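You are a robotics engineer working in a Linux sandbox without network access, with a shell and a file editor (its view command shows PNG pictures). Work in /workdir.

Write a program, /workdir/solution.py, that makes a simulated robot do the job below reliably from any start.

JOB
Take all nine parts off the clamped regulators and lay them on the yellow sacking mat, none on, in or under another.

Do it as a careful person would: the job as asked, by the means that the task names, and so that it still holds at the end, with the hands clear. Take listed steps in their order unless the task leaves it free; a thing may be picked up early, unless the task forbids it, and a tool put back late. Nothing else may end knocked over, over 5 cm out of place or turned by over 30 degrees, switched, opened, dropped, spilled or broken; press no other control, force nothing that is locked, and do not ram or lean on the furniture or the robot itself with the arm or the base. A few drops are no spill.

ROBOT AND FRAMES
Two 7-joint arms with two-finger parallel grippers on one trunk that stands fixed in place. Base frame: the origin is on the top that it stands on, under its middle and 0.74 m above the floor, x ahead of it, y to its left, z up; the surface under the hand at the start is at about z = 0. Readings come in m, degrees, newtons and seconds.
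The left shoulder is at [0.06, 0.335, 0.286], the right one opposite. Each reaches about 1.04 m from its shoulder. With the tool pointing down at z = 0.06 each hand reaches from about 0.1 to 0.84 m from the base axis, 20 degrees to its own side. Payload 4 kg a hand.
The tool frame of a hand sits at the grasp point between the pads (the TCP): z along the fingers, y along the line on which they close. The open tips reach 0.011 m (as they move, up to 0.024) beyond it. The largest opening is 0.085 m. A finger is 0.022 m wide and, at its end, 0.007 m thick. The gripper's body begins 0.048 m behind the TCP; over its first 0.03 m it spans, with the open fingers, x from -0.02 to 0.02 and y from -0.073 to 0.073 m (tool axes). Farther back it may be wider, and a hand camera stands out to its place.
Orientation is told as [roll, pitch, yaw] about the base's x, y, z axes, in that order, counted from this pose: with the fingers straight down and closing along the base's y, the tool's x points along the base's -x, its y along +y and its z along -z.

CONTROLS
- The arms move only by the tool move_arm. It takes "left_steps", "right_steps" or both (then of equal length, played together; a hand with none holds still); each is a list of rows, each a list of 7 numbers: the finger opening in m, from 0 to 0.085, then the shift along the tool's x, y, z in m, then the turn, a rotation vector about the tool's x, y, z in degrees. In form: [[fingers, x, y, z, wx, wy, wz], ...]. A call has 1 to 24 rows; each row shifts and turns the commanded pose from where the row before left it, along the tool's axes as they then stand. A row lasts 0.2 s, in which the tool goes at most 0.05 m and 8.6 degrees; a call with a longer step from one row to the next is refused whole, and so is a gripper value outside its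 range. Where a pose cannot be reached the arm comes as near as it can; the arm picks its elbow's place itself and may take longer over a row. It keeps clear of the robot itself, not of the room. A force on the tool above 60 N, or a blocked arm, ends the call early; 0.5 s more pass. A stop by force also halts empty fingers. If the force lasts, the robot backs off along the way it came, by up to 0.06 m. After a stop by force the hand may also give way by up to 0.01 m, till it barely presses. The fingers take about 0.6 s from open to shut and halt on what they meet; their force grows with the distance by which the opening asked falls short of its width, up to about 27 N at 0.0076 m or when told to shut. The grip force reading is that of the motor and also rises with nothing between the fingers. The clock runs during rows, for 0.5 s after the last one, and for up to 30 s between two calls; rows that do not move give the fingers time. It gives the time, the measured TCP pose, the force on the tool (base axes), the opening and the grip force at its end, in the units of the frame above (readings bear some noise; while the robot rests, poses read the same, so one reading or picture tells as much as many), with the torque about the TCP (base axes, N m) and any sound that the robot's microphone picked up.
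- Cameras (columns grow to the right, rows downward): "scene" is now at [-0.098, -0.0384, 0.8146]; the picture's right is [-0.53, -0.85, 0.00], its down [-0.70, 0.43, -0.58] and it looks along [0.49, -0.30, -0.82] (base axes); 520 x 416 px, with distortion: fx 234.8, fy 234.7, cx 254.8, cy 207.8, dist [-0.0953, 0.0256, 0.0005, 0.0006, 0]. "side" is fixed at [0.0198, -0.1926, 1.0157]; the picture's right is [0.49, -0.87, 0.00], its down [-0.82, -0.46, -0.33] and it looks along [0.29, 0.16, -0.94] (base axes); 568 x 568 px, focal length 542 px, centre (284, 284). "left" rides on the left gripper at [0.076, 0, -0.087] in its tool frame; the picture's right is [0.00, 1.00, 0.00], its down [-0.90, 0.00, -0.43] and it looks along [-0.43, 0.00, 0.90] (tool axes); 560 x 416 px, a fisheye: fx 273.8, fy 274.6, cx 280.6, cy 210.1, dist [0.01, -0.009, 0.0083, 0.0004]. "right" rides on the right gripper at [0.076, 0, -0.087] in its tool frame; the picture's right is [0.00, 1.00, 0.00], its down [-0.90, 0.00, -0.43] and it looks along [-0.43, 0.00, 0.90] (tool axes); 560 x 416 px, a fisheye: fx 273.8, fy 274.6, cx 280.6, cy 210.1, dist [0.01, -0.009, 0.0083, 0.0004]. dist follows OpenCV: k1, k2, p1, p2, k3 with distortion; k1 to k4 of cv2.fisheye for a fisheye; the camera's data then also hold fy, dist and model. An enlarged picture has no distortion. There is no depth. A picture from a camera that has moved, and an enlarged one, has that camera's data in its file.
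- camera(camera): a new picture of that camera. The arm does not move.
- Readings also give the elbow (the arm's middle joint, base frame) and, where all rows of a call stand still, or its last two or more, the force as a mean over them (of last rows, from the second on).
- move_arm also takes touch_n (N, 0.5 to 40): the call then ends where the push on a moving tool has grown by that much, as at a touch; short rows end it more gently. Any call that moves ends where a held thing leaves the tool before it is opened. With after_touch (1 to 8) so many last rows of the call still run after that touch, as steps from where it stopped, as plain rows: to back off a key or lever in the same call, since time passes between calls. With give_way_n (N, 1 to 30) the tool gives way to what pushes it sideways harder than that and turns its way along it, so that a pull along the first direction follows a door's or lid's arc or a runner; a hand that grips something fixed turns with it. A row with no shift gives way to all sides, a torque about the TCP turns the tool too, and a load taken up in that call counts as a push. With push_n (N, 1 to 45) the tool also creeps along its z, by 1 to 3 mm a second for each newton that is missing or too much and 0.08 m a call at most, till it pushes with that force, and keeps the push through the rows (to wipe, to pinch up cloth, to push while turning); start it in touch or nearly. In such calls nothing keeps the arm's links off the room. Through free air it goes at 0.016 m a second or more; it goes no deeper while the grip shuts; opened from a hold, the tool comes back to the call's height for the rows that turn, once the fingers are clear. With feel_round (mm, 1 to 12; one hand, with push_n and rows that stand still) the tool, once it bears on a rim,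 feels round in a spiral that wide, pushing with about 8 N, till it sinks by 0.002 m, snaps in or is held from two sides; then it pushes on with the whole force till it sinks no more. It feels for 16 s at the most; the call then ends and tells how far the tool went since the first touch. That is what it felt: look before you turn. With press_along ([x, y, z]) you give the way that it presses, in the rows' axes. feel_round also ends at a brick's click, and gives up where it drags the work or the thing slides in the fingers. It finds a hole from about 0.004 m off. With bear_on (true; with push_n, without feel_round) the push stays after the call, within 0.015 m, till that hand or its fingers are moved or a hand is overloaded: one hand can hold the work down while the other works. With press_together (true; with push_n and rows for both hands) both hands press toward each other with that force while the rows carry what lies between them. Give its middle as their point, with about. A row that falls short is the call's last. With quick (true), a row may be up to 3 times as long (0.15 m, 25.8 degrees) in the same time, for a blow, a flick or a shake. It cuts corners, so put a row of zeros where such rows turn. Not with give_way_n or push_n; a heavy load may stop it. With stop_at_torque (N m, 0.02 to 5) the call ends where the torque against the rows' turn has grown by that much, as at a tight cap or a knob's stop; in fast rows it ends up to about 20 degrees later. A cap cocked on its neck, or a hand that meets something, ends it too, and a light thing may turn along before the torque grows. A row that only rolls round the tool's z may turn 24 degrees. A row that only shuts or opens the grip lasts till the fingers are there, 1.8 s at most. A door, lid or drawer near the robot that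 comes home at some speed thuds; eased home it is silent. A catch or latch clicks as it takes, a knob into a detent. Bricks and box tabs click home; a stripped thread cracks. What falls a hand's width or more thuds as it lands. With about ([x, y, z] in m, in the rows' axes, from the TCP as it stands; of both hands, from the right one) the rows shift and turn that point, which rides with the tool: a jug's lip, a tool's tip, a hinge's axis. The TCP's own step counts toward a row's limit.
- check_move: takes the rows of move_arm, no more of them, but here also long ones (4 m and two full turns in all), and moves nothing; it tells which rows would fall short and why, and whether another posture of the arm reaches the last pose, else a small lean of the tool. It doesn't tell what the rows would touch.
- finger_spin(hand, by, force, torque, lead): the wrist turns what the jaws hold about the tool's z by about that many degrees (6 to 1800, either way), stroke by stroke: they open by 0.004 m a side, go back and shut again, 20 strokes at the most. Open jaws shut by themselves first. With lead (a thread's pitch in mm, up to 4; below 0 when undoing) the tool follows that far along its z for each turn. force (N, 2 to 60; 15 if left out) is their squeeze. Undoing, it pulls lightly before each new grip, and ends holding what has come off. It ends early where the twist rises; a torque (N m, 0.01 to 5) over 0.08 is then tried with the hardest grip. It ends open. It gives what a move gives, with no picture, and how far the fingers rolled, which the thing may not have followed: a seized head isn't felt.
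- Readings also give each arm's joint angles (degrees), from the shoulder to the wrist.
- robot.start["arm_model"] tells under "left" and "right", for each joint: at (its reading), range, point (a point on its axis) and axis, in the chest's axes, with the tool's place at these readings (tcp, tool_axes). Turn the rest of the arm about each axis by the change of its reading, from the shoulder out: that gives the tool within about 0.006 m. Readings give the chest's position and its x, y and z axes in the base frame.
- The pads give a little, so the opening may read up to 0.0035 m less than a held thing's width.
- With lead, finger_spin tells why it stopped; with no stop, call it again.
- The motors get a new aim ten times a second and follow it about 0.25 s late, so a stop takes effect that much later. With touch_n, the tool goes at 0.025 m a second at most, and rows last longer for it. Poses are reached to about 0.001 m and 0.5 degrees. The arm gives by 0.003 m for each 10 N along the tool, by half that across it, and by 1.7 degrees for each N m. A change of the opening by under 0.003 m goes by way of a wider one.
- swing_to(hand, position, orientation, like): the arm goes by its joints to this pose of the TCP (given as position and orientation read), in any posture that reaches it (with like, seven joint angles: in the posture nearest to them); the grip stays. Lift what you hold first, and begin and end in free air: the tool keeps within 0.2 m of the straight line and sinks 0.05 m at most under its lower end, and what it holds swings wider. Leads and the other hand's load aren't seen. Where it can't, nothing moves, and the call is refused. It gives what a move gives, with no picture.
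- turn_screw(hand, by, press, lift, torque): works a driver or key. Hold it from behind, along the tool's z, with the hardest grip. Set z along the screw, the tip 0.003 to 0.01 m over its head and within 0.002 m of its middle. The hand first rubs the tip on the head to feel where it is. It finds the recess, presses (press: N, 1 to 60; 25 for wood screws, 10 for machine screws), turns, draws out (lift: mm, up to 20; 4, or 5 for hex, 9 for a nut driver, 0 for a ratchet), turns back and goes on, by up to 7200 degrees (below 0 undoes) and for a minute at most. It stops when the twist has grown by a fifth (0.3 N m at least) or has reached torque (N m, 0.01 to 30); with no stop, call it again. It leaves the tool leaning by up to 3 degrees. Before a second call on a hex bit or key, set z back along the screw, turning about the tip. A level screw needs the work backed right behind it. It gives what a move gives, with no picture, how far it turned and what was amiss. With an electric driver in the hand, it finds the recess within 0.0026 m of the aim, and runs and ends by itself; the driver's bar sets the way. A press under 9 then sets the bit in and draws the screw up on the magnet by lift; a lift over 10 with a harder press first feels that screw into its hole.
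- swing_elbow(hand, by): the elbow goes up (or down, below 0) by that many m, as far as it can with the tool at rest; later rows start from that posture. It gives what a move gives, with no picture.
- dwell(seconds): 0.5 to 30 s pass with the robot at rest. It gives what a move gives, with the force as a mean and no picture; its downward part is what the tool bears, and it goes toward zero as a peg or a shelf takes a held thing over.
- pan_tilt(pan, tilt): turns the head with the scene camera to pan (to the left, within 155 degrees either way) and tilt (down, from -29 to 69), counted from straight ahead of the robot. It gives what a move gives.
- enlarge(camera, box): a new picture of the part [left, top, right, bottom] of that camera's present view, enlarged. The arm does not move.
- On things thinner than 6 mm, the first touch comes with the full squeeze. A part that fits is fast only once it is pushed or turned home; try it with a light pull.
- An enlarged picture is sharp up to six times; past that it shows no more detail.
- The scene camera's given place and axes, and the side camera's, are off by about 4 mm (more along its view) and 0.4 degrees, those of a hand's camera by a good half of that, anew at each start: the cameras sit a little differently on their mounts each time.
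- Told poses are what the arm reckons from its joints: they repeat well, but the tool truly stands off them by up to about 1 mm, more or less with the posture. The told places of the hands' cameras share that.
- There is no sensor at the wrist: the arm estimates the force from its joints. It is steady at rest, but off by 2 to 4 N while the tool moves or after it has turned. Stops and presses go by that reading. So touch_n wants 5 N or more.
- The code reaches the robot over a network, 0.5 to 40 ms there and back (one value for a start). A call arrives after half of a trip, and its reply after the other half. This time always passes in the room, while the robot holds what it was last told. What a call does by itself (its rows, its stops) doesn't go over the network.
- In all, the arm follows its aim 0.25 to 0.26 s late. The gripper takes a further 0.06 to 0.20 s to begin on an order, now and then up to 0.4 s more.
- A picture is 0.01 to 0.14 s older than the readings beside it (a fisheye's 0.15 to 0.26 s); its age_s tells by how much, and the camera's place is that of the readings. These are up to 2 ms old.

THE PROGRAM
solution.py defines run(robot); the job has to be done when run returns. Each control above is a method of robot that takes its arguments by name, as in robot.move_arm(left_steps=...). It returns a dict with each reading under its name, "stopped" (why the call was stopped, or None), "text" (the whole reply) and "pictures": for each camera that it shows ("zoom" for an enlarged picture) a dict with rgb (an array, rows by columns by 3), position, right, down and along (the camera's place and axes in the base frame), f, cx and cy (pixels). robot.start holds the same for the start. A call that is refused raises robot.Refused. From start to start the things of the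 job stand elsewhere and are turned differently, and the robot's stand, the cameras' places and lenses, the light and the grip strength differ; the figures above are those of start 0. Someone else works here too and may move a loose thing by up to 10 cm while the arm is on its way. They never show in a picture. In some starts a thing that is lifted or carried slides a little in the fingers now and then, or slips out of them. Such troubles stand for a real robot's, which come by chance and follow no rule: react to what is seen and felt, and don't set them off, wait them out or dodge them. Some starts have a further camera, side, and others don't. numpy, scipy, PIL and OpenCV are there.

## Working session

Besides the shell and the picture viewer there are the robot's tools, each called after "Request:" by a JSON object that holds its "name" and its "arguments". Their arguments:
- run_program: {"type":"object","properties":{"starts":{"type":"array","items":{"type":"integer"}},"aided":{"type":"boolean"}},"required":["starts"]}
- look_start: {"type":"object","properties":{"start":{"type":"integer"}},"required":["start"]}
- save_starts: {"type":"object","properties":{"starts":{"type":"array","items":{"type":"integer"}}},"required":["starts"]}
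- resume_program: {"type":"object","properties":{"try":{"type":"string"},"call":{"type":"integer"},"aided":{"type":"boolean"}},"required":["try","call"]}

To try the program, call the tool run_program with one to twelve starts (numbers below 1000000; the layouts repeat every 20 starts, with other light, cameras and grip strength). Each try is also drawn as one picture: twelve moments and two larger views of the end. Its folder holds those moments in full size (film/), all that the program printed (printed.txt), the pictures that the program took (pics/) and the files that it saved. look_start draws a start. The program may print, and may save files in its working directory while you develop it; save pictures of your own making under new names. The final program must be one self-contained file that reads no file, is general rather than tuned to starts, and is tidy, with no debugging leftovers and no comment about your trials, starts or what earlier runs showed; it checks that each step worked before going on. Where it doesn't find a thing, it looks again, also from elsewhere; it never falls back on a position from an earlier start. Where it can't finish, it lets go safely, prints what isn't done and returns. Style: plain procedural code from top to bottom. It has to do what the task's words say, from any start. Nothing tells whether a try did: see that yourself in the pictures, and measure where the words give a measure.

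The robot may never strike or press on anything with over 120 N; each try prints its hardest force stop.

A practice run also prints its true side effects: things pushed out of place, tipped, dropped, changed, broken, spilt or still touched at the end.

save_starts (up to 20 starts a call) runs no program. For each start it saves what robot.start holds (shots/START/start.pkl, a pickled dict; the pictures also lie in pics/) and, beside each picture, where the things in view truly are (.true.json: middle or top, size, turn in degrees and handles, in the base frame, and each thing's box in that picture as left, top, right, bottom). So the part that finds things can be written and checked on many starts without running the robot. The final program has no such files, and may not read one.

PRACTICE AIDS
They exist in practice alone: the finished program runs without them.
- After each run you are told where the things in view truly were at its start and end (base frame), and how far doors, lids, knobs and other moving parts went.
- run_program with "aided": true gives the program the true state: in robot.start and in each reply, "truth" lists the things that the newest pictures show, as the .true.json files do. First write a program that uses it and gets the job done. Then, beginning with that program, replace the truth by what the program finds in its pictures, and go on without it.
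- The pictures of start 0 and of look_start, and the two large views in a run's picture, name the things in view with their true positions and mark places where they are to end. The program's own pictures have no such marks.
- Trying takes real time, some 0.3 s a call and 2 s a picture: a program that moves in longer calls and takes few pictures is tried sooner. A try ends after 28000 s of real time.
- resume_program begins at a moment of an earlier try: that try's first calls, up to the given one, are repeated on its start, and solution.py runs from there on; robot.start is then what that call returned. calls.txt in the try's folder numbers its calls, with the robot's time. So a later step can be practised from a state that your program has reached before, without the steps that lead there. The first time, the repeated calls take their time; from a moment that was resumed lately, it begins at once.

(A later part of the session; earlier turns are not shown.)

Request:
{"name": "run_program", "arguments": {"starts": [1,2,3,4,5,8,13,17], "aided": true}}

```text
start 1: the program ran to its end; ended at 456 s after 170 calls; force stops 0; side effects: none; picture: runs/006_start1/film.png
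truly, at the start (base frame, m): yellow sacking mat top [0.335, -0.21, 0.0], turned -90.0 degrees; cream neck collar middle [0.275, 0.213, 0.053], turned -90.0 degrees; cream neck collar middle [0.275, 0.115, 0.053], turned -90.0 degrees; cream neck collar middle [0.275, 0.017, 0.053], turned -90.0 degrees; white lock ring middle [0.275, 0.213, 0.069], turned -90.0 degrees; white lock ring middle [0.275, 0.115, 0.069], turned -90.0 degrees; white lock ring middle [0.275, 0.017, 0.069], turned -90.0 degrees; red dust plug middle [0.275, 0.213, 0.083], turned -90.0 degrees; black dust plug middle [0.275, 0.115, 0.083], turned -90.0 degrees; red dust plug middle [0.275, 0.017, 0.083], turned -90.0 degrees; stripping chart middle [0.572, 0.044, 0.132], turned -101.0 degrees; clamped regulators middle [0.275, 0.115, 0.04], turned -90.0 degrees
truly, at the end (base frame, m): yellow sacking mat top [0.335, -0.21, 0.0], turned -90.0 degrees; cream neck collar middle [0.246, -0.109, 0.007], turned -90.0 degrees; cream neck collar middle [0.306, -0.109, 0.007], turned -90.0 degrees; cream neck collar middle [0.365, -0.11, 0.007], turned -90.0 degrees; white lock ring middle [0.426, -0.11, 0.008], turned -90.0 degrees; white lock ring middle [0.306, -0.176, 0.008], turned -89.0 degrees; white lock ring middle [0.366, -0.177, 0.008], turned -89.0 degrees; red dust plug middle [0.425, -0.178, 0.015], turned -90.0 degrees; black dust plug middle [0.305, -0.242, 0.015], turned -90.0 degrees; red dust plug middle [0.365, -0.243, 0.015], turned -90.0 degrees; clamped regulators middle [0.275, 0.115, 0.04], turned -90.0 degrees; stripping chart middle [0.572, 0.044, 0.132], turned -101.0 degrees
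0.11, 0.007], 0), ('whi', [0.426, -0.11, 0.008], 0), ('whi', [0.306, -0.176, 0.008], 0), ('whi', [0.366, -0.177, 0.008], 0), ('red', [0.425, -0.178, 0.015], 0), ('bla', [0.305, -0.242, 0.015], 0), ('red', [0.365, -0.243, 0.015], 0), ('str', [0.572, 0.044, 0.132], 0)]
===== collar 0.275 0.213
go 433.6 [0.2723, 0.2123, 0.1395] [0.0, 0.0, 0.4] F [-0.3, -0.3, 0.8] o 0.0659 0.1 E [0.2859, -0.087, 0.5439]  
go 435.3 [0.275, 0.2127, 0.0685] [-0.1, 0.0, -0.1] F [0.3, 0.1, 1.3] o 0.0659 0.0 E [0.2982, -0.0689, 0.5141]  
shut 436.9 [0.2752, 0.2128, 0.069] [0.0, 0.0, -0.1] F [0.2, -0.6, 0.7] o 0.0481 29.4 E [0.2979, -0.0702, 0.5148]  
pull 438.2 [0.2755, 0.2132, 0.0766] [0.0, 0.0, -0.1] F [0.4, -0.3, 0.7] o 0.0481 29.5 E [0.2972, -0.071, 0.5181]  ['heard: pop']
lift 439.6 [0.2753, 0.2125, 0.1116] [0.0, 0.0, -0.1] F [1.4, -1.7, -1.3] o 0.0481 29.6 E [0.2911, -0.081, 0.5341]  
out 441.2 [0.3653, 0.2126, 0.1107] [0.0, 0.0, -0.1] F [1.1, -0.8, 0.5] o 0.0481 30.1 E [0.323, -0.0869, 0.506]  
down 442.3 [0.3642, 0.2127, 0.0586] [-0.1, 0.0, -0.1] F [1.0, -0.5, 1.2] o 0.0481 29.3 E [0.3321, -0.0771, 0.4852]  
lane 445.2 [0.3661, -0.0704, 0.0593] [0.1, 0.0, 0.0] F [1.0, 0.4, 1.8] o 0.0481 29.9 E [0.338, -0.284, 0.598]  
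carry 446.9 [0.2452, -0.1105, 0.0595] [0.0, -0.1, -0.1] F [1.3, 0.6, 0.9] o 0.0481 29.3 E [0.2738, -0.264, 0.642]  
lower 448.0 [0.2443, -0.1098, 0.0331] [0.0, 0.0, 0.4] F [1.1, -0.3, 1.6] o 0.0481 29.6 E [0.284, -0.2342, 0.6291]  
touch 450.1 [0.2459, -0.1097, 0.0232] [0.0, 0.0, -0.1] F [-1.1, -1.1, -0.3] o 0.0481 29.2 E [0.2868, -0.2221, 0.6229] stopped in row 8 (right hand): the force on the tool changed by as much as was asked; the commanded pose now l 
open 451.0 [0.2459, -0.1097, 0.0232] [0.0, 0.0, -0.1] F [-0.8, -0.8, -0.6] o 0.06 0.0 E [0.2868, -0.2221, 0.6229]  
up 452.1 [0.2441, -0.1107, 0.1398] [0.0, -0.2, -0.1] F [-0.3, 0.5, -1.1] o 0.06 0.1 E [0.2211, -0.329, 0.6749]  
go 453.8 [0.3965, -0.1785, 0.2193] [-0.2, 0.5, 0.1] F [-1.2, -0.7, -1.5] o 0.0847 0.1 E [0.2301, -0.4059, 0.663]  
TRUTH [('cre', [0.246, -0.109, 0.007], 0), ('cre', [0.306, -0.109, 0.007], 0), ('cre', [0.365, -0.11, 0.007], 0), ('whi', [0.426, -0.11, 0.008], 0), ('whi', [0.306, -0.176, 0.008], 0), ('whi', [0.366, -0.177, 0.008], 0), ('red', [0.425, -0.178, 0.015], 0), ('bla', [0.305, -0.242, 0.015], 0), ('red', [0.365, -0.243, 0.015], 0), ('str', [0.572, 0.044, 0.132], 0)]
go 456.1 [0.3501, 0.1151, 0.2202] [0.1, -0.1, 0.0] F [-1.0, -0.4, 0.2] o 0.0847 0.0 E [0.309, -0.19, 0.5951]

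start 2: the program ran to its end; ended at 464 s after 170 calls; force stops 0; side effects: none; picture: runs/006_start2/film.png
truly, at the start (base frame, m): yellow sacking mat top [0.335, -0.26, 0.0], turned -90.0 degrees; cream neck collar middle [0.275, 0.163, 0.053], turned -90.0 degrees; cream neck collar middle [0.275, 0.065, 0.053], turned -90.0 degrees; cream neck collar middle [0.275, -0.033, 0.053], turned -90.0 degrees; white lock ring middle [0.275, 0.163, 0.069], turned -90.0 degrees; white lock ring middle [0.275, 0.065, 0.069], turned -90.0 degrees; white lock ring middle [0.275, -0.033, 0.069], turned -90.0 degrees; red dust plug middle [0.275, 0.163, 0.083], turned -90.0 degrees; black dust plug middle [0.275, 0.065, 0.083], turned -90.0 degrees; red dust plug middle [0.275, -0.033, 0.083], turned -90.0 degrees; clamped regulators middle [0.275, 0.065, 0.04], turned -90.0 degrees; stripping chart middle [0.572, -0.01, 0.132], turned -100.0 degrees
truly, at the end (base frame, m): yellow sacking mat top [0.335, -0.26, 0.0], turned -90.0 degrees; cream neck collar middle [0.246, -0.159, 0.007], turned -90.0 degrees; cream neck collar middle [0.305, -0.159, 0.007], turned -90.0 degrees; cream neck collar middle [0.366, -0.159, 0.007], turned -90.0 degrees; white lock ring middle [0.426, -0.159, 0.008], turned -90.0 degrees; white lock ring middle [0.305, -0.226, 0.008], turned -90.0 degrees; white lock ring middle [0.366, -0.226, 0.008], turned -90.0 degrees; red dust plug middle [0.427, -0.227, 0.015], turned -90.0 degrees; black dust plug middle [0.305, -0.292, 0.015], turned -90.0 degrees; red dust plug middle [0.366, -0.293, 0.015], turned -90.0 degrees; clamped regulators middle [0.275, 0.065, 0.04], turned -90.0 degrees; stripping chart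 middle [0.572, -0.01, 0.132], turned -100.0 degrees
.007], 0), ('whi', [0.426, -0.159, 0.008], 0), ('whi', [0.305, -0.226, 0.008], 0), ('whi', [0.366, -0.226, 0.008], 0), ('red', [0.427, -0.227, 0.015], 0), ('bla', [0.305, -0.292, 0.015], 0), ('red', [0.366, -0.293, 0.015], 0), ('str', [0.572, -0.01, 0.132], 0)]
===== collar 0.275 0.163
go 441.1 [0.2738, 0.163, 0.1392] [-0.2, -0.1, 0.2] F [-2.1, -0.2, 1.5] o 0.0659 0.1 E [0.296, -0.126, 0.568]  
go 442.8 [0.2747, 0.1625, 0.0692] [-0.2, -0.1, 0.2] F [-2.2, 0.1, 1.6] o 0.0659 0.1 E [0.3091, -0.105, 0.5389]  
shut 444.4 [0.2749, 0.1618, 0.0698] [-0.3, 0.2, 0.2] F [-2.0, -2.6, 1.9] o 0.048 30.1 E [0.3099, -0.106, 0.5388]  
pull 445.7 [0.2753, 0.1623, 0.0772] [0.0, 0.1, 0.2] F [-2.4, -1.7, -1.8] o 0.048 29.5 E [0.3091, -0.1091, 0.543]  ['heard: pop']
lift 447.1 [0.2747, 0.1633, 0.1119] [0.2, 0.0, 0.2] F [-0.9, 0.9, -0.4] o 0.048 29.8 E [0.302, -0.1191, 0.5591]  
out 448.6 [0.3657, 0.1625, 0.1109] [0.0, -0.4, -0.1] F [-2.3, 0.5, 1.2] o 0.048 30.3 E [0.3352, -0.1289, 0.5339]  
down 449.7 [0.3646, 0.1632, 0.0583] [-0.2, 0.2, -0.1] F [-1.2, -0.1, 1.8] o 0.048 29.8 E [0.3458, -0.1161, 0.509]  
lane 452.8 [0.3646, -0.1203, 0.0591] [-0.1, 0.0, -0.1] F [-1.2, 1.2, -0.1] o 0.048 29.3 E [0.331, -0.3221, 0.6069]  
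carry 454.5 [0.2454, -0.1604, 0.059] [0.1, 0.2, 0.3] F [-0.8, 0.7, 0.4] o 0.048 29.5 E [0.2689, -0.2989, 0.6498]  
lower 455.6 [0.2445, -0.1594, 0.0323] [-0.1, -0.1, -0.2] F [-1.5, 0.9, 1.2] o 0.048 29.8 E [0.2791, -0.2589, 0.6378]  
touch 457.6 [0.2454, -0.1597, 0.0236] [-0.1, -0.1, -0.2] F [-0.5, 0.1, 0.7] o 0.048 29.6 E [0.282, -0.2461, 0.6329] stopped in row 7 (right hand): the force on the tool changed by as much as was asked; the commanded pose now l 
open 459.0 [0.2455, -0.1596, 0.0236] [0.0, -0.1, -0.2] F [-0.3, 0.1, 0.0] o 0.0602 0.0 E [0.282, -0.2461, 0.6329]  
up 460.3 [0.245, -0.16, 0.1405] [0.4, -0.2, 0.3] F [0.4, -1.7, -1.4] o 0.0602 0.1 E [0.1939, -0.3669, 0.6828]  
go 462.0 [0.3947, -0.2304, 0.2199] [-0.3, 0.1, 0.0] F [0.2, 0.4, -1.4] o 0.0848 0.0 E [0.2061, -0.4391, 0.665]  
TRUTH [('cre', [0.246, -0.159, 0.007], 0), ('cre', [0.305, -0.159, 0.007], 0), ('cre', [0.366, -0.159, 0.007], 0), ('whi', [0.426, -0.159, 0.008], 0), ('whi', [0.305, -0.226, 0.008], 0), ('whi', [0.366, -0.226, 0.008], 0), ('red', [0.427, -0.227, 0.015], 0), ('bla', [0.305, -0.292, 0.015], 0), ('red', [0.366, -0.293, 0.015], 0), ('str', [0.572, -0.01, 0.132], 0)]
go 464.2 [0.352, 0.0652, 0.2198] [-0.1, 0.0, -0.2] F [-0.3, 0.0, -0.5] o 0.0848 0.1 E [0.3092, -0.2341, 0.6119]

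start 3: the program ran to its end; ended at 467 s after 170 calls; force stops 0; side effects: none; picture: runs/006_start3/film.png
truly, at the start (base frame, m): yellow sacking mat top [0.285, -0.21, 0.0], turned -90.0 degrees; cream neck collar middle [0.225, 0.213, 0.053], turned -90.0 degrees; cream neck collar middle [0.225, 0.115, 0.053], turned -90.0 degrees; cream neck collar middle [0.225, 0.017, 0.053], turned -90.0 degrees; white lock ring middle [0.225, 0.213, 0.069], turned -90.0 degrees; white lock ring middle [0.225, 0.115, 0.069], turned -90.0 degrees; white lock ring middle [0.225, 0.017, 0.069], turned -90.0 degrees; red dust plug middle [0.225, 0.213, 0.083], turned -90.0 degrees; black dust plug middle [0.225, 0.115, 0.083], turned -90.0 degrees; red dust plug middle [0.225, 0.017, 0.083], turned -90.0 degrees; stripping chart middle [0.52, 0.041, 0.132], turned -80.0 degrees; clamped regulators middle [0.225, 0.115, 0.04], turned -90.0 degrees
truly, at the end (base frame, m): yellow sacking mat top [0.285, -0.21, 0.0], turned -90.0 degrees; cream neck collar middle [0.195, -0.11, 0.007], turned -90.0 degrees; cream neck collar middle [0.256, -0.11, 0.007], turned -90.0 degrees; cream neck collar middle [0.316, -0.11, 0.007], turned -90.0 degrees; white lock ring middle [0.374, -0.11, 0.008], turned -91.0 degrees; white lock ring middle [0.256, -0.177, 0.008], turned -88.0 degrees; white lock ring middle [0.315, -0.176, 0.008], turned -90.0 degrees; red dust plug middle [0.375, -0.176, 0.015], turned -90.0 degrees; black dust plug middle [0.316, -0.243, 0.015], turned -90.0 degrees; red dust plug middle [0.375, -0.242, 0.015], turned -90.0 degrees; clamped regulators middle [0.225, 0.115, 0.04], turned -90.0 degrees; stripping chart middle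 [0.52, 0.041, 0.132], turned -80.0 degrees
], 0), ('whi', [0.374, -0.11, 0.008], 0), ('whi', [0.256, -0.177, 0.008], 0), ('whi', [0.315, -0.176, 0.008], 0), ('red', [0.375, -0.176, 0.015], 0), ('bla', [0.316, -0.243, 0.015], 0), ('red', [0.375, -0.242, 0.015], 0), ('str', [0.52, 0.041, 0.132], 0)]
===== collar 0.225 0.213
go 444.4 [0.2259, 0.2137, 0.1402] [0.1, 0.3, 0.0] F [-2.7, 0.3, -0.1] o 0.0661 0.0 E [0.2711, -0.0809, 0.5508]  
go 446.1 [0.225, 0.2123, 0.0697] [-0.1, -0.2, 0.0] F [-2.4, -0.8, 1.5] o 0.0661 0.0 E [0.279, -0.061, 0.5241]  
shut 447.7 [0.2261, 0.2124, 0.0701] [0.1, -0.2, -0.1] F [-2.8, 0.5, -1.5] o 0.0481 28.0 E [0.28, -0.0621, 0.5251]  ['heard: pop']
pull 449.1 [0.2258, 0.2126, 0.0773] [0.2, -0.2, -0.1] F [-2.3, 1.6, -1.2] o 0.0481 27.9 E [0.2791, -0.0639, 0.5281]  
lift 450.4 [0.2245, 0.2127, 0.1112] [-0.3, 0.2, 0.0] F [-0.9, -0.6, -1.6] o 0.0481 27.7 E [0.2741, -0.072, 0.541]  
out 451.9 [0.3155, 0.2131, 0.111] [0.2, -0.1, -0.5] F [-4.0, -2.0, -1.1] o 0.0481 27.2 E [0.309, -0.0861, 0.5221]  
down 453.0 [0.3143, 0.2132, 0.059] [-0.3, -0.2, 0.0] F [-2.2, -1.3, -0.2] o 0.0481 27.8 E [0.316, -0.072, 0.4979]  
lane 455.9 [0.3176, -0.0702, 0.0595] [0.0, 0.4, 0.1] F [-1.8, -0.6, -1.7] o 0.0481 27.2 E [0.323, -0.273, 0.609]  
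carry 457.6 [0.1954, -0.1101, 0.0584] [-0.1, 0.1, 0.1] F [-1.9, -0.5, 0.3] o 0.0481 27.3 E [0.2511, -0.238, 0.6498]  
lower 458.7 [0.1952, -0.1102, 0.0326] [-0.1, -0.3, 0.1] F [-2.1, -1.6, -0.8] o 0.0481 27.7 E [0.2509, -0.2001, 0.6382]  
touch 460.6 [0.1951, -0.1101, 0.0236] [-0.1, -0.2, 0.1] F [-0.8, 2.0, 2.6] o 0.0481 27.4 E [0.2489, -0.186, 0.6331] stopped in row 7 (right hand): the force on the tool changed by as much as was asked; the commanded pose now l 
open 461.7 [0.1952, -0.1102, 0.0235] [0.4, 0.3, 0.1] F [1.1, 0.9, 1.5] o 0.0599 0.1 E [0.2508, -0.1891, 0.6329]  
up 463.0 [0.1942, -0.1106, 0.1395] [-0.1, -0.5, 0.0] F [-0.3, 2.3, 1.6] o 0.0599 0.1 E [0.1999, -0.3211, 0.6831]  
go 464.7 [0.3453, -0.1794, 0.2197] [0.0, 0.0, 0.1] F [-0.5, 0.9, -0.3] o 0.0848 0.1 E [0.1939, -0.412, 0.6771]  
TRUTH [('cre', [0.195, -0.11, 0.007], 0), ('cre', [0.256, -0.11, 0.007], 0), ('cre', [0.316, -0.11, 0.007], 0), ('whi', [0.374, -0.11, 0.008], 0), ('whi', [0.256, -0.177, 0.008], 0), ('whi', [0.315, -0.176, 0.008], 0), ('red', [0.375, -0.176, 0.015], 0), ('bla', [0.316, -0.243, 0.015], 0), ('red', [0.375, -0.242, 0.015], 0), ('str', [0.52, 0.041, 0.132], 0)]
go 467.0 [0.3016, 0.1154, 0.2191] [-0.1, 0.1, 0.0] F [-0.3, 0.6, 0.3] o 0.0848 0.0 E [0.2958, -0.1888, 0.6039]

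start 4: the program ran to its end; ended at 463 s after 170 calls; force stops 0; side effects: none; picture: runs/006_start4/film.png
truly, at the start (base frame, m): yellow sacking mat top [0.285, -0.16, 0.0], turned -90.0 degrees; cream neck collar middle [0.225, 0.263, 0.053], turned -90.0 degrees; cream neck collar middle [0.225, 0.165, 0.053], turned -90.0 degrees; cream neck collar middle [0.225, 0.067, 0.053], turned -90.0 degrees; white lock ring middle [0.225, 0.263, 0.069], turned -90.0 degrees; white lock ring middle [0.225, 0.165, 0.069], turned -90.0 degrees; white lock ring middle [0.225, 0.067, 0.069], turned -90.0 degrees; red dust plug middle [0.225, 0.263, 0.083], turned -90.0 degrees; black dust plug middle [0.225, 0.165, 0.083], turned -90.0 degrees; red dust plug middle [0.225, 0.067, 0.083], turned -90.0 degrees; stripping chart middle [0.518, 0.09, 0.132], turned -94.0 degrees; clamped regulators middle [0.225, 0.165, 0.04], turned -90.0 degrees
truly, at the end (base frame, m): yellow sacking mat top [0.285, -0.16, 0.0], turned -90.0 degrees; cream neck collar middle [0.194, -0.06, 0.007], turned -90.0 degrees; cream neck collar middle [0.255, -0.06, 0.007], turned -90.0 degrees; cream neck collar middle [0.315, -0.06, 0.007], turned -90.0 degrees; white lock ring middle [0.375, -0.06, 0.008], turned -89.0 degrees; white lock ring middle [0.195, -0.127, 0.008], turned -90.0 degrees; white lock ring middle [0.256, -0.127, 0.008], turned -89.0 degrees; red dust plug middle [0.315, -0.127, 0.015], turned -90.0 degrees; black dust plug middle [0.376, -0.127, 0.015], turned -90.0 degrees; red dust plug middle [0.316, -0.192, 0.015], turned -90.0 degrees; clamped regulators middle [0.225, 0.165, 0.04], turned -90.0 degrees; stripping chart middle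 [0.518, 0.09, 0.132], turned -94.0 degrees
, -0.06, 0.007], 0), ('whi', [0.375, -0.06, 0.008], 0), ('whi', [0.195, -0.127, 0.008], 0), ('whi', [0.256, -0.127, 0.008], 0), ('red', [0.315, -0.127, 0.015], 0), ('bla', [0.376, -0.127, 0.015], 0), ('red', [0.316, -0.192, 0.015], 0), ('str', [0.518, 0.09, 0.132], 0)]
===== collar 0.225 0.263
go 440.4 [0.2257, 0.2627, 0.1385] [0.0, 0.0, -0.1] F [-0.8, -0.5, -0.8] o 0.0659 0.0 E [0.2529, -0.041, 0.5231]  
go 442.1 [0.2257, 0.2626, 0.0693] [0.0, 0.0, -0.1] F [-0.1, -0.6, -2.8] o 0.0659 0.1 E [0.263, -0.027, 0.4959]  
shut 443.7 [0.2258, 0.263, 0.0697] [0.1, 0.0, -0.2] F [-0.5, 0.3, -2.0] o 0.048 30.9 E [0.263, -0.027, 0.4959]  
pull 445.0 [0.226, 0.2635, 0.0779] [0.1, 0.0, -0.2] F [-1.5, 0.1, -1.6] o 0.048 30.4 E [0.2621, -0.0291, 0.5001]  ['heard: pop']
lift 446.3 [0.2245, 0.263, 0.1112] [-0.3, 0.0, -0.1] F [-0.8, -0.4, -0.7] o 0.048 30.8 E [0.256, -0.035, 0.5129]  
out 447.8 [0.3155, 0.2629, 0.1107] [-0.1, -0.2, -0.1] F [-0.5, -0.7, -1.4] o 0.048 31.1 E [0.2891, -0.042, 0.4901]  
down 448.9 [0.3143, 0.2634, 0.0596] [0.2, 0.1, 0.4] F [-0.3, 0.0, -0.6] o 0.048 30.2 E [0.298, -0.0348, 0.4692]  
lane 451.8 [0.3139, -0.0205, 0.0593] [0.0, -0.1, -0.1] F [-0.5, -0.4, -0.7] o 0.048 30.8 E [0.3189, -0.2311, 0.6021]  
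carry 453.5 [0.1958, -0.0602, 0.0596] [0.0, -0.1, -0.1] F [-0.6, -0.6, -0.5] o 0.048 30.3 E [0.2521, -0.2091, 0.64]  
lower 454.6 [0.1943, -0.06, 0.0327] [-0.1, 0.0, -0.1] F [-1.7, -0.5, 1.3] o 0.048 30.8 E [0.255, -0.1791, 0.627]  
touch 456.7 [0.195, -0.06, 0.0231] [0.0, 0.0, -0.1] F [0.7, 0.2, -0.9] o 0.048 31.0 E [0.2561, -0.1679, 0.6221] stopped in row 8 (right hand): the force on the tool changed by as much as was asked; the commanded pose now l 
open 457.6 [0.1951, -0.0589, 0.0231] [0.0, 0.0, -0.1] F [1.2, 0.6, -2.5] o 0.0608 0.1 E [0.2559, -0.168, 0.621]  
up 458.7 [0.1944, -0.0605, 0.1407] [0.0, 0.0, 0.4] F [1.1, -0.1, -2.1] o 0.0608 0.1 E [0.2191, -0.2819, 0.673]  
go 460.4 [0.3456, -0.1307, 0.2195] [0.1, 0.5, 0.0] F [-0.3, 0.3, -3.0] o 0.0848 0.2 E [0.214, -0.3751, 0.675]  
TRUTH [('cre', [0.194, -0.06, 0.007], 0), ('cre', [0.255, -0.06, 0.007], 0), ('cre', [0.315, -0.06, 0.007], 0), ('whi', [0.375, -0.06, 0.008], 0), ('whi', [0.195, -0.127, 0.008], 0), ('whi', [0.256, -0.127, 0.008], 0), ('red', [0.315, -0.127, 0.015], 0), ('bla', [0.376, -0.127, 0.015], 0), ('red', [0.316, -0.192, 0.015], 0), ('str', [0.518, 0.09, 0.132], 0)]
go 462.6 [0.3024, 0.1658, 0.2182] [-0.2, -0.4, -0.2] F [-0.4, 1.6, -1.5] o 0.0848 0.1 E [0.288, -0.1419, 0.585]

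start 5: the program ran to its end; ended at 464 s after 171 calls; force stops 0; side effects: none; picture: runs/006_start5/film.png
truly, at the start (base frame, m): yellow sacking mat top [0.335, -0.21, 0.0], turned -90.0 degrees; cream neck collar middle [0.275, 0.213, 0.053], turned -90.0 degrees; cream neck collar middle [0.275, 0.115, 0.053], turned -90.0 degrees; cream neck collar middle [0.275, 0.017, 0.053], turned -90.0 degrees; white lock ring middle [0.275, 0.213, 0.069], turned -90.0 degrees; white lock ring middle [0.275, 0.115, 0.069], turned -90.0 degrees; white lock ring middle [0.275, 0.017, 0.069], turned -90.0 degrees; red dust plug middle [0.275, 0.213, 0.083], turned -90.0 degrees; black dust plug middle [0.275, 0.115, 0.083], turned -90.0 degrees; red dust plug middle [0.275, 0.017, 0.083], turned -90.0 degrees; stripping chart middle [0.589, 0.048, 0.132], turned -91.0 degrees; clamped regulators middle [0.275, 0.115, 0.04], turned -90.0 degrees
truly, at the end (base frame, m): yellow sacking mat top [0.335, -0.21, 0.0], turned -90.0 degrees; cream neck collar middle [0.246, -0.109, 0.007], turned -90.0 degrees; cream neck collar middle [0.305, -0.109, 0.007], turned -90.0 degrees; cream neck collar middle [0.372, -0.11, 0.007], turned -78.0 degrees; white lock ring middle [0.46, -0.062, 0.008], turned -84.0 degrees; white lock ring middle [0.305, -0.177, 0.008], turned -90.0 degrees; white lock ring middle [0.364, -0.181, 0.008], turned -90.0 degrees; red dust plug middle [0.38, -0.149, 0.014], turned -144.0 degrees; black dust plug middle [0.306, -0.243, 0.015], turned -90.0 degrees; red dust plug middle [0.366, -0.242, 0.015], turned -90.0 degrees; clamped regulators middle [0.275, 0.115, 0.04], turned -90.0 degrees; stripping chart middle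 [0.589, 0.048, 0.132], turned -91.0 degrees
, ('cre', [0.372, -0.11, 0.007], 0), ('whi', [0.46, -0.062, 0.008], 0), ('whi', [0.305, -0.177, 0.008], 0), ('whi', [0.364, -0.181, 0.008], 0), ('red', [0.38, -0.149, 0.014], 49), ('bla', [0.306, -0.243, 0.015], 0), ('red', [0.366, -0.242, 0.015], 0), ('str', [0.589, 0.048, 0.132], 0)]
===== collar 0.275 0.213
go 440.6 [0.2743, 0.2138, 0.1405] [-0.2, 0.2, 0.0] F [0.1, 0.0, -0.3] o 0.0663 0.0 E [0.2871, -0.0851, 0.5432]  
go 442.3 [0.275, 0.2132, 0.0687] [0.2, 0.2, 0.0] F [-0.3, 0.8, 1.1] o 0.0663 0.0 E [0.2989, -0.0699, 0.515]  
shut 443.9 [0.2752, 0.2124, 0.0686] [0.1, 0.2, 0.0] F [0.4, -1.3, 2.1] o 0.048 43.5 E [0.2989, -0.0699, 0.515]  
pull 445.2 [0.2753, 0.2129, 0.0774] [0.5, 0.1, 0.0] F [1.8, -1.1, -1.0] o 0.048 43.6 E [0.2981, -0.0739, 0.5201]  ['heard: pop']
lift 446.5 [0.2748, 0.2132, 0.111] [-0.1, -0.3, 0.0] F [0.9, 0.7, -1.2] o 0.048 43.9 E [0.289, -0.079, 0.5338]  
out 448.8 [0.3638, 0.2136, 0.1111] [0.0, 0.1, 0.1] F [0.4, 1.8, -0.6] o 0.048 44.2 E [0.3219, -0.086, 0.5062]  
down 450.6 [0.3661, 0.2129, 0.0583] [-0.1, 0.1, 0.1] F [0.6, 1.6, -0.4] o 0.048 43.8 E [0.3319, -0.077, 0.483]  
lane 453.5 [0.3644, -0.0705, 0.0593] [0.0, 0.1, 0.2] F [0.1, 1.2, -0.4] o 0.048 43.7 E [0.3369, -0.2831, 0.5991]  
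carry 455.2 [0.2451, -0.109, 0.0585] [-0.1, -0.1, -0.4] F [0.0, 0.4, 0.8] o 0.048 43.8 E [0.274, -0.2601, 0.642]  
lower 456.3 [0.2443, -0.1099, 0.0329] [-0.2, 0.0, 0.1] F [0.2, 1.3, 1.4] o 0.048 43.9 E [0.2841, -0.2329, 0.6289]  
touch 458.3 [0.2457, -0.11, 0.0231] [0.3, 0.0, 0.0] F [0.7, 0.1, 0.3] o 0.048 43.5 E [0.2861, -0.222, 0.6239] stopped in row 7 (right hand): the force on the tool changed by as much as was asked; the commanded pose now l 
open 459.2 [0.2457, -0.11, 0.023] [0.3, 0.0, 0.0] F [1.1, -0.9, 0.3] o 0.0609 0.0 E [0.2861, -0.222, 0.6239]  
up 460.3 [0.2449, -0.1095, 0.1396] [0.0, -0.3, 0.0] F [-0.1, 0.4, -1.2] o 0.0609 0.0 E [0.2211, -0.328, 0.6751]  
go 462.0 [0.3957, -0.1798, 0.2198] [-0.1, 0.3, 0.1] F [-1.5, -0.5, -2.6] o 0.0852 0.0 E [0.227, -0.406, 0.6648]  
TRUTH [('cre', [0.246, -0.109, 0.007], 0), ('cre', [0.305, -0.109, 0.007], 0), ('cre', [0.372, -0.11, 0.007], 0), ('whi', [0.46, -0.062, 0.008], 0), ('whi', [0.305, -0.177, 0.008], 0), ('whi', [0.364, -0.181, 0.008], 0), ('red', [0.38, -0.149, 0.014], 49), ('bla', [0.306, -0.243, 0.015], 0), ('red', [0.366, -0.242, 0.015], 0), ('str', [0.589, 0.048, 0.132], 0)]
go 464.3 [0.3504, 0.1151, 0.2197] [0.0, -0.1, 0.0] F [-0.6, -0.1, -1.7] o 0.0852 0.0 E [0.3089, -0.1901, 0.595]

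start 8: the program ran to its end; ended at 472 s after 172 calls; force stops 0; side effects: none; picture: runs/006_start8/film.png
truly, at the start (base frame, m): yellow sacking mat top [0.285, -0.26, 0.0], turned -90.0 degrees; cream neck collar middle [0.225, 0.163, 0.053], turned -90.0 degrees; cream neck collar middle [0.225, 0.065, 0.053], turned -90.0 degrees; cream neck collar middle [0.225, -0.033, 0.053], turned -90.0 degrees; white lock ring middle [0.225, 0.163, 0.069], turned -90.0 degrees; white lock ring middle [0.225, 0.065, 0.069], turned -90.0 degrees; white lock ring middle [0.225, -0.033, 0.069], turned -90.0 degrees; red dust plug middle [0.225, 0.163, 0.083], turned -90.0 degrees; black dust plug middle [0.225, 0.065, 0.083], turned -90.0 degrees; red dust plug middle [0.225, -0.033, 0.083], turned -90.0 degrees; stripping chart middle [0.542, -0.029, 0.132], turned -89.0 degrees; clamped regulators middle [0.225, 0.065, 0.04], turned -90.0 degrees
truly, at the end (base frame, m): yellow sacking mat top [0.285, -0.26, 0.0], turned -90.0 degrees; cream neck collar middle [0.255, -0.16, 0.007], turned -90.0 degrees; cream neck collar middle [0.315, -0.159, 0.007], turned -98.0 degrees; cream neck collar middle [0.376, -0.16, 0.007], turned -98.0 degrees; white lock ring middle [0.315, -0.226, 0.008], turned -89.0 degrees; white lock ring middle [0.376, -0.226, 0.008], turned -89.0 degrees; white lock ring middle [0.316, -0.292, 0.008], turned -89.0 degrees; red dust plug middle [0.375, -0.293, 0.015], turned -90.0 degrees; black dust plug middle [0.315, -0.36, 0.015], turned -90.0 degrees; red dust plug middle [0.377, -0.36, 0.015], turned -90.0 degrees; clamped regulators middle [0.225, 0.065, 0.04], turned -90.0 degrees; stripping chart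 middle [0.542, -0.029, 0.132], turned -89.0 degrees
e', [0.376, -0.16, 0.007], 0), ('whi', [0.315, -0.226, 0.008], 0), ('whi', [0.376, -0.226, 0.008], 0), ('whi', [0.316, -0.292, 0.008], 0), ('red', [0.375, -0.293, 0.015], 0), ('bla', [0.315, -0.36, 0.015], 0), ('red', [0.377, -0.36, 0.015], 0), ('str', [0.542, -0.029, 0.132], 0)]
===== collar 0.225 0.163
go 450.2 [0.2246, 0.1621, 0.1374] [0.0, 0.0, 0.2] F [-0.5, -0.2, 1.1] o 0.0664 0.0 E [0.278, -0.119, 0.5771]  
go 451.9 [0.2255, 0.163, 0.0693] [-0.2, 0.0, -0.3] F [-1.2, -0.3, 1.9] o 0.0664 0.0 E [0.2888, -0.093, 0.548]  
shut 453.5 [0.2256, 0.1628, 0.0695] [-0.3, 0.0, -0.3] F [-1.6, -0.9, 2.6] o 0.048 25.0 E [0.2888, -0.093, 0.548]  
pull 454.8 [0.2252, 0.1631, 0.0778] [-0.3, 0.0, -0.3] F [-1.7, 1.2, 1.2] o 0.048 25.2 E [0.2871, -0.096, 0.5521]  ['heard: pop']
lift 456.3 [0.2254, 0.1635, 0.1107] [0.2, -0.2, -0.4] F [-0.6, -1.0, 3.0] o 0.048 25.2 E [0.281, -0.11, 0.568]  
out 457.8 [0.315, 0.1622, 0.1101] [-0.1, 0.2, 0.1] F [0.2, -0.3, 2.2] o 0.048 24.6 E [0.3192, -0.1249, 0.546]  
down 458.9 [0.3146, 0.1636, 0.0596] [-0.1, 0.1, 0.1] F [-1.5, -0.4, 4.0] o 0.048 24.9 E [0.328, -0.109, 0.5239]  
lane 461.8 [0.3147, -0.1192, 0.0586] [0.0, 0.1, 0.1] F [-1.4, 0.6, 2.3] o 0.048 24.6 E [0.3129, -0.3061, 0.6209]  
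carry 462.9 [0.2555, -0.1604, 0.0587] [0.1, -0.5, 0.2] F [-0.2, 0.1, 3.3] o 0.048 24.8 E [0.2721, -0.3028, 0.648]  
lower 464.0 [0.2548, -0.1603, 0.0322] [0.2, 0.2, -0.3] F [1.5, 1.3, 2.9] o 0.048 24.2 E [0.29, -0.2731, 0.634]  
touch 465.9 [0.2548, -0.16, 0.0233] [0.2, 0.2, -0.3] F [-3.1, -2.5, 1.2] o 0.048 24.6 E [0.2929, -0.2592, 0.6289] stopped in row 7 (right hand): the force on the tool changed by as much as was asked; the commanded pose now l 
open 467.0 [0.2549, -0.1603, 0.0232] [-0.3, 0.0, 0.0] F [-3.1, -1.8, -1.4] o 0.0601 0.0 E [0.292, -0.257, 0.6291]  
up 468.4 [0.2545, -0.1599, 0.1395] [0.0, 0.0, 0.0] F [-2.6, -1.1, 1.0] o 0.0601 0.0 E [0.2049, -0.3682, 0.6791]  
go 469.9 [0.3452, -0.2305, 0.2206] [0.0, 0.1, 0.0] F [-1.9, 0.0, -0.1] o 0.0848 0.1 E [0.161, -0.4349, 0.681]  
TRUTH [('cre', [0.255, -0.16, 0.007], 0), ('cre', [0.315, -0.159, 0.007], 0), ('cre', [0.376, -0.16, 0.007], 0), ('whi', [0.315, -0.226, 0.008], 0), ('whi', [0.376, -0.226, 0.008], 0), ('whi', [0.316, -0.292, 0.008], 0), ('red', [0.375, -0.293, 0.015], 0), ('bla', [0.315, -0.36, 0.015], 0), ('red', [0.377, -0.36, 0.015], 0), ('str', [0.542, -0.029, 0.132], 0)]
go 472.0 [0.3019, 0.0655, 0.2198] [-0.1, 0.0, 0.0] F [-2.5, -1.1, 1.6] o 0.0848 0.1 E [0.289, -0.2331, 0.6249]

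start 13: the program ran to its end; ended at 459 s after 170 calls; force stops 0; side effects: none; picture: runs/006_start13/film.png
truly, at the start (base frame, m): yellow sacking mat top [0.335, -0.16, 0.0], turned -90.0 degrees; cream neck collar middle [0.275, 0.263, 0.053], turned -90.0 degrees; cream neck collar middle [0.275, 0.165, 0.053], turned -90.0 degrees; cream neck collar middle [0.275, 0.067, 0.053], turned -90.0 degrees; white lock ring middle [0.275, 0.263, 0.069], turned -90.0 degrees; white lock ring middle [0.275, 0.165, 0.069], turned -90.0 degrees; white lock ring middle [0.275, 0.067, 0.069], turned -90.0 degrees; red dust plug middle [0.275, 0.263, 0.083], turned -90.0 degrees; black dust plug middle [0.275, 0.165, 0.083], turned -90.0 degrees; red dust plug middle [0.275, 0.067, 0.083], turned -90.0 degrees; stripping chart middle [0.606, 0.082, 0.132], turned -86.0 degrees; clamped regulators middle [0.275, 0.165, 0.04], turned -90.0 degrees
truly, at the end (base frame, m): yellow sacking mat top [0.335, -0.16, 0.0], turned -90.0 degrees; cream neck collar middle [0.246, -0.06, 0.007], turned -91.0 degrees; cream neck collar middle [0.305, -0.06, 0.007], turned -90.0 degrees; cream neck collar middle [0.365, -0.061, 0.007], turned -90.0 degrees; white lock ring middle [0.426, -0.06, 0.008], turned -89.0 degrees; white lock ring middle [0.246, -0.127, 0.008], turned -82.0 degrees; white lock ring middle [0.305, -0.127, 0.008], turned -90.0 degrees; red dust plug middle [0.365, -0.126, 0.015], turned -90.0 degrees; black dust plug middle [0.425, -0.126, 0.015], turned -90.0 degrees; red dust plug middle [0.305, -0.192, 0.015], turned -90.0 degrees; clamped regulators middle [0.275, 0.165, 0.04], turned -90.0 degrees; stripping chart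 middle [0.606, 0.082, 0.132], turned -86.0 degrees
0.365, -0.061, 0.007], 0), ('whi', [0.426, -0.06, 0.008], 0), ('whi', [0.246, -0.127, 0.008], 0), ('whi', [0.305, -0.127, 0.008], 0), ('red', [0.365, -0.126, 0.015], 0), ('bla', [0.425, -0.126, 0.015], 0), ('red', [0.305, -0.192, 0.015], 0), ('str', [0.606, 0.082, 0.132], 0)]
===== collar 0.275 0.263
go 436.6 [0.2755, 0.2637, 0.141] [0.1, 0.1, -0.3] F [1.2, -0.4, -0.5] o 0.0659 0.0 E [0.2688, -0.0451, 0.5139]  
go 438.3 [0.2748, 0.2624, 0.069] [0.0, 0.2, 0.2] F [0.9, 0.0, -0.1] o 0.0659 0.1 E [0.28, -0.0329, 0.4871]  
shut 439.8 [0.2748, 0.2629, 0.0699] [0.1, 0.1, 0.2] F [1.0, -0.3, -0.5] o 0.0481 31.8 E [0.28, -0.0329, 0.4871]  
pull 441.1 [0.2749, 0.2628, 0.0775] [0.2, 0.1, 0.2] F [1.4, -0.3, -0.9] o 0.0481 31.7 E [0.279, -0.035, 0.4911]  ['heard: pop']
lift 442.4 [0.2749, 0.2631, 0.1109] [-0.3, 0.1, 0.2] F [0.7, -0.1, -1.2] o 0.0481 31.8 E [0.2732, -0.0391, 0.503]  
out 443.9 [0.3654, 0.2625, 0.1101] [0.2, 0.2, -0.3] F [1.6, -1.1, -0.4] o 0.0481 32.2 E [0.304, -0.0418, 0.473]  
down 445.1 [0.3644, 0.2635, 0.0604] [-0.1, -0.2, 0.2] F [0.7, -0.6, 1.1] o 0.0481 32.0 E [0.3089, -0.034, 0.453]  
lane 448.1 [0.3656, -0.02, 0.0586] [0.0, 0.2, 0.2] F [-0.2, 0.8, 0.3] o 0.0481 31.4 E [0.3392, -0.243, 0.588]  
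carry 449.9 [0.2449, -0.0599, 0.0587] [0.1, -0.1, 0.2] F [0.9, -0.4, -1.4] o 0.0481 31.0 E [0.275, -0.2281, 0.633]  
lower 451.0 [0.2442, -0.0594, 0.0326] [0.1, -0.1, -0.3] F [0.7, 0.4, -0.3] o 0.0481 32.1 E [0.2821, -0.2019, 0.62]  
touch 453.0 [0.2455, -0.06, 0.0238] [0.1, -0.1, -0.3] F [1.5, 0.5, 1.4] o 0.0481 31.7 E [0.2851, -0.195, 0.6148] stopped in row 7 (right hand): the force on the tool changed by as much as was asked; the commanded pose now l 
open 454.1 [0.2455, -0.06, 0.0238] [0.1, -0.1, -0.3] F [1.4, 0.4, 1.1] o 0.0599 0.1 E [0.2851, -0.195, 0.6148]  
up 455.4 [0.2448, -0.0592, 0.1394] [-0.1, 0.1, 0.2] F [0.8, -1.2, -0.1] o 0.0599 0.1 E [0.238, -0.287, 0.6652]  
go 457.2 [0.3954, -0.1308, 0.2202] [0.0, 0.2, 0.2] F [-0.6, 1.5, -1.0] o 0.0848 0.1 E [0.242, -0.3699, 0.6628]  
TRUTH [('cre', [0.246, -0.06, 0.007], 0), ('cre', [0.305, -0.06, 0.007], 0), ('cre', [0.365, -0.061, 0.007], 0), ('whi', [0.426, -0.06, 0.008], 0), ('whi', [0.246, -0.127, 0.008], 0), ('whi', [0.305, -0.127, 0.008], 0), ('red', [0.365, -0.126, 0.015], 0), ('bla', [0.425, -0.126, 0.015], 0), ('red', [0.305, -0.192, 0.015], 0), ('str', [0.606, 0.082, 0.132], 0)]
go 459.3 [0.3517, 0.1661, 0.2197] [-0.2, -0.3, -0.3] F [0.2, -0.7, -0.1] o 0.0848 0.1 E [0.3022, -0.1409, 0.5743]

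start 17: the program ran to its end; ended at 465 s after 170 calls; force stops 0; side effects: none; picture: runs/006_start17/film.png
truly, at the start (base frame, m): yellow sacking mat top [0.285, -0.21, 0.0], turned -90.0 degrees; cream neck collar middle [0.225, 0.213, 0.053], turned -90.0 degrees; cream neck collar middle [0.225, 0.115, 0.053], turned -90.0 degrees; cream neck collar middle [0.225, 0.017, 0.053], turned -90.0 degrees; white lock ring middle [0.225, 0.213, 0.069], turned -90.0 degrees; white lock ring middle [0.225, 0.115, 0.069], turned -90.0 degrees; white lock ring middle [0.225, 0.017, 0.069], turned -90.0 degrees; red dust plug middle [0.225, 0.213, 0.083], turned -90.0 degrees; black dust plug middle [0.225, 0.115, 0.083], turned -90.0 degrees; red dust plug middle [0.225, 0.017, 0.083], turned -90.0 degrees; stripping chart middle [0.524, 0.08, 0.132], turned -102.0 degrees; clamped regulators middle [0.225, 0.115, 0.04], turned -90.0 degrees
truly, at the end (base frame, m): yellow sacking mat top [0.285, -0.21, 0.0], turned -90.0 degrees; cream neck collar middle [0.195, -0.11, 0.007], turned -90.0 degrees; cream neck collar middle [0.256, -0.11, 0.007], turned -90.0 degrees; cream neck collar middle [0.316, -0.11, 0.007], turned -89.0 degrees; white lock ring middle [0.375, -0.111, 0.009], turned -89.0 degrees; white lock ring middle [0.255, -0.176, 0.008], turned -89.0 degrees; white lock ring middle [0.316, -0.176, 0.008], turned -82.0 degrees; red dust plug middle [0.376, -0.176, 0.015], turned -90.0 degrees; black dust plug middle [0.315, -0.243, 0.015], turned -90.0 degrees; red dust plug middle [0.376, -0.242, 0.015], turned -90.0 degrees; clamped regulators middle [0.225, 0.115, 0.04], turned -90.0 degrees; stripping chart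 middle [0.524, 0.081, 0.132], turned -102.0 degrees
, -0.11, 0.007], 0), ('whi', [0.375, -0.111, 0.009], 3), ('whi', [0.255, -0.176, 0.008], 0), ('whi', [0.316, -0.176, 0.008], 0), ('red', [0.376, -0.176, 0.015], 0), ('bla', [0.315, -0.243, 0.015], 0), ('red', [0.376, -0.242, 0.015], 0), ('str', [0.524, 0.081, 0.132], 0)]
===== collar 0.225 0.213
go 442.5 [0.2242, 0.2132, 0.1395] [-0.2, 0.2, 0.0] F [2.1, -2.3, -0.7] o 0.066 0.0 E [0.2699, -0.0801, 0.5511]  
go 444.2 [0.2254, 0.2129, 0.0689] [0.2, 0.0, 0.0] F [1.1, 0.3, -1.3] o 0.066 0.1 E [0.281, -0.0619, 0.523]  
shut 445.8 [0.2254, 0.2128, 0.0691] [0.1, -0.1, 0.0] F [1.5, -0.8, -0.1] o 0.0481 21.4 E [0.2801, -0.0611, 0.5229]  
pull 447.1 [0.2254, 0.213, 0.0769] [0.1, 0.0, 0.0] F [0.4, -0.2, -0.3] o 0.0481 20.7 E [0.2792, -0.0641, 0.527]  ['heard: pop']
lift 448.4 [0.2248, 0.2131, 0.1114] [0.2, 0.0, 0.0] F [0.0, -1.6, -1.5] o 0.0481 21.1 E [0.2742, -0.0741, 0.5421]  
out 449.9 [0.3148, 0.2124, 0.1104] [-0.1, -0.3, 0.0] F [1.1, -0.8, -1.2] o 0.0481 21.0 E [0.3081, -0.085, 0.5211]  
down 451.0 [0.3152, 0.2138, 0.0595] [-0.1, 0.1, 0.0] F [0.6, -0.8, 0.3] o 0.0481 20.9 E [0.3198, -0.0739, 0.4951]  
lane 453.9 [0.3155, -0.0706, 0.0585] [0.0, 0.1, 0.0] F [0.5, -0.5, -1.0] o 0.0481 20.5 E [0.3211, -0.2711, 0.6109]  
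carry 455.6 [0.1951, -0.1093, 0.0586] [0.0, 0.0, 0.0] F [1.0, -0.7, -0.1] o 0.0481 20.9 E [0.25, -0.238, 0.65]  
lower 456.7 [0.1951, -0.1104, 0.0331] [0.0, 0.1, -0.1] F [0.4, -0.7, 0.0] o 0.0481 21.3 E [0.253, -0.203, 0.638]  
touch 458.7 [0.1954, -0.1098, 0.023] [0.0, 0.0, 0.0] F [-0.8, -0.8, 0.6] o 0.0481 20.0 E [0.2508, -0.1871, 0.632] stopped in row 7 (right hand): the force on the tool changed by as much as was asked; the commanded pose now l 
open 460.1 [0.1954, -0.1098, 0.023] [0.0, 0.0, 0.0] F [-0.6, -0.4, 0.2] o 0.0601 0.0 E [0.2508, -0.1871, 0.632]  
up 461.3 [0.1945, -0.1106, 0.1398] [0.3, -0.3, -0.1] F [-0.3, 0.5, -1.2] o 0.0601 0.1 E [0.1991, -0.3222, 0.6829]  
go 463.0 [0.3455, -0.1792, 0.2206] [-0.1, 0.2, 0.1] F [0.2, -0.2, -1.9] o 0.0853 0.1 E [0.194, -0.411, 0.6771]  
TRUTH [('cre', [0.195, -0.11, 0.007], 0), ('cre', [0.256, -0.11, 0.007], 0), ('cre', [0.316, -0.11, 0.007], 0), ('whi', [0.375, -0.111, 0.009], 3), ('whi', [0.255, -0.176, 0.008], 0), ('whi', [0.316, -0.176, 0.008], 0), ('red', [0.376, -0.176, 0.015], 0), ('bla', [0.315, -0.243, 0.015], 0), ('red', [0.376, -0.242, 0.015], 0), ('str', [0.524, 0.081, 0.132], 0)]
go 465.3 [0.2995, 0.115, 0.2187] [-0.2, 0.0, 0.1] F [0.4, -1.5, -1.6] o 0.0853 0.1 E [0.295, -0.189, 0.6052]
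```

```bash
cd /workdir; ls runs; grep -B4 -A6 LOST runs/0{06,07,08,09,10,11,12,13}*/printed.txt | cut -c1-420 | sed 's/runs.0//; s/.printed.txt//' | head -80
```

```text
002_start0
003_start0
004_start0
005_start0
006_start1
006_start13
006_start17
006_start2
006_start3
006_start4
006_start5
006_start8
06_start5-out 71.2 [0.3653, 0.2125, 0.128] [0.1, 0.3, -0.1] F [-2.0, 1.6, -2.1] o 0.0219 43.7 E [0.294, -0.08, 0.53]  
06_start5-down 72.3 [0.365, 0.214, 0.0776] [0.1, 0.1, -0.1] F [-1.8, -0.6, -0.6] o 0.0219 43.5 E [0.3021, -0.0689, 0.51]  
06_start5-lane 75.2 [0.3659, -0.0714, 0.0786] [-0.3, 0.0, 0.0] F [-2.0, 0.3, -1.7] o 0.0219 43.8 E [0.2929, -0.2591, 0.629]  
06_start5-carry 76.7 [0.4255, -0.1765, 0.0771] [0.0, 0.0, 0.2] F [-3.4, 1.3, -1.1] o 0.0 35.3 E [0.303, -0.335, 0.6291]  
06_start5:LOST ['chest position: [-0.0, -0.0001, 0.2858]', 'chest axes: [[1.0, 0.0, 0.0], [0.0, 1.0, 0.0], [0.0, 0.0, 1.0]]', 'head pan, tilt: [-12.0, 60.7]']
06_start5-go 78.4 [0.4253, -0.1763, 0.2007] [0.0, 0.1, 0.2] F [-1.2, -0.6, -1.8] o 0.0852 0.1 E [0.226, -0.359, 0.6711]  
06_start5-TRUTH [('cre', [0.275, 0.213, 0.053], 0), ('cre', [0.275, 0.115, 0.053], 0), ('cre', [0.275, 0.017, 0.053], 0), ('whi', [0.275, 0.213, 0.069], 0), ('whi', [0.275, 0.115, 0.069], 0), ('whi', [0.275, 0.017, 0.069], 0), ('red', [0.403, -0.137, 0.015], 0), ('bla', [0.306, -0.243, 0.015], 0), ('red', [0.366, -0.242, 0.015], 0), ('str', [0.589, 0.048, 0.132], 0)]
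06_start5-go 81.2 [0.3517, 0.2135, 0.1601] [0.1, -0.3, 0.1] F [-1.9, -0.2, -1.1] o 0.0852 0.1 E [0.2881, -0.0871, 0.542]  
06_start5-TRUTH [('cre', [0.275, 0.213, 0.053], 0), ('cre', [0.275, 0.115, 0.053], 0), ('cre', [0.275, 0.017, 0.053], 0), ('whi', [0.275, 0.213, 0.069], 0), ('whi', [0.275, 0.115, 0.069], 0), ('whi', [0.275, 0.017, 0.069], 0), ('red', [0.403, -0.137, 0.015], 0), ('bla', [0.306, -0.243, 0.015], 0), ('red', [0.366, -0.242, 0.015], 0), ('str', [0.589, 0.048, 0.132], 0)]
06_start5-go 83.7 [0.3938, -0.1793, 0.2208] [0.0, 0.0, -0.3] F [-2.5, 0.1, -1.2] o 0.0852 0.0 E [0.1872, -0.3578, 0.6861]  
06_start5-TRUTH [('cre', [0.275, 0.213, 0.053], 0), ('cre', [0.275, 0.115, 0.053], 0), ('cre', [0.275, 0.017, 0.053], 0), ('whi', [0.275, 0.213, 0.069], 0), ('whi', [0.275, 0.115, 0.069], 0), ('whi', [0.275, 0.017, 0.069], 0), ('red', [0.403, -0.137, 0.015], 0), ('bla', [0.306, -0.243, 0.015], 0), ('red', [0.366, -0.242, 0.015], 0), ('str', [0.589, 0.048, 0.132], 0)]grep: runs/007*/printed.txt: No such file or directory
grep: runs/008*/printed.txt: No such file or directory
grep: runs/009*/printed.txt: No such file or directory
grep: runs/010*/printed.txt: No such file or directory
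grep: runs/011*/printed.txt: No such file or directory
grep: runs/012*/printed.txt: No such file or directory
grep: runs/013*/printed.txt: No such file or directory
```

```bash
cd /workdir; ls runs/006_start5; cat > view1.py <<'E'
import pickle,glob,cv2,numpy as np,sys
rows=[]
for d in ['1','2','3','4','5','8','13','17']:
    P=pickle.load(open(f'runs/006_start{d}/pics.pkl','rb'))
    g=lambda t,i:[p for p in P if p[0]==t][i][1]['rgb'][:,:,::-1]
    ims=[g('survey0',0),g('reg0',1),g('held',-2),g('mat',-1)]
    r=np.hstack([cv2.resize(i,(420,312),interpolation=cv2.INTER_AREA) for i in ims]); cv2.putText(r,d,(5,25),0,1,(255,0,255),2); rows.append(r)
cv2.imwrite('tmp/a.png',np.vstack(rows[:4]));cv2.imwrite('tmp/b.png',np.vstack(rows[4:]))
E
python3 view1.py
```

```text
calls.txt
film
film.png
pics
pics.pkl
printed.txt
solution.py
```

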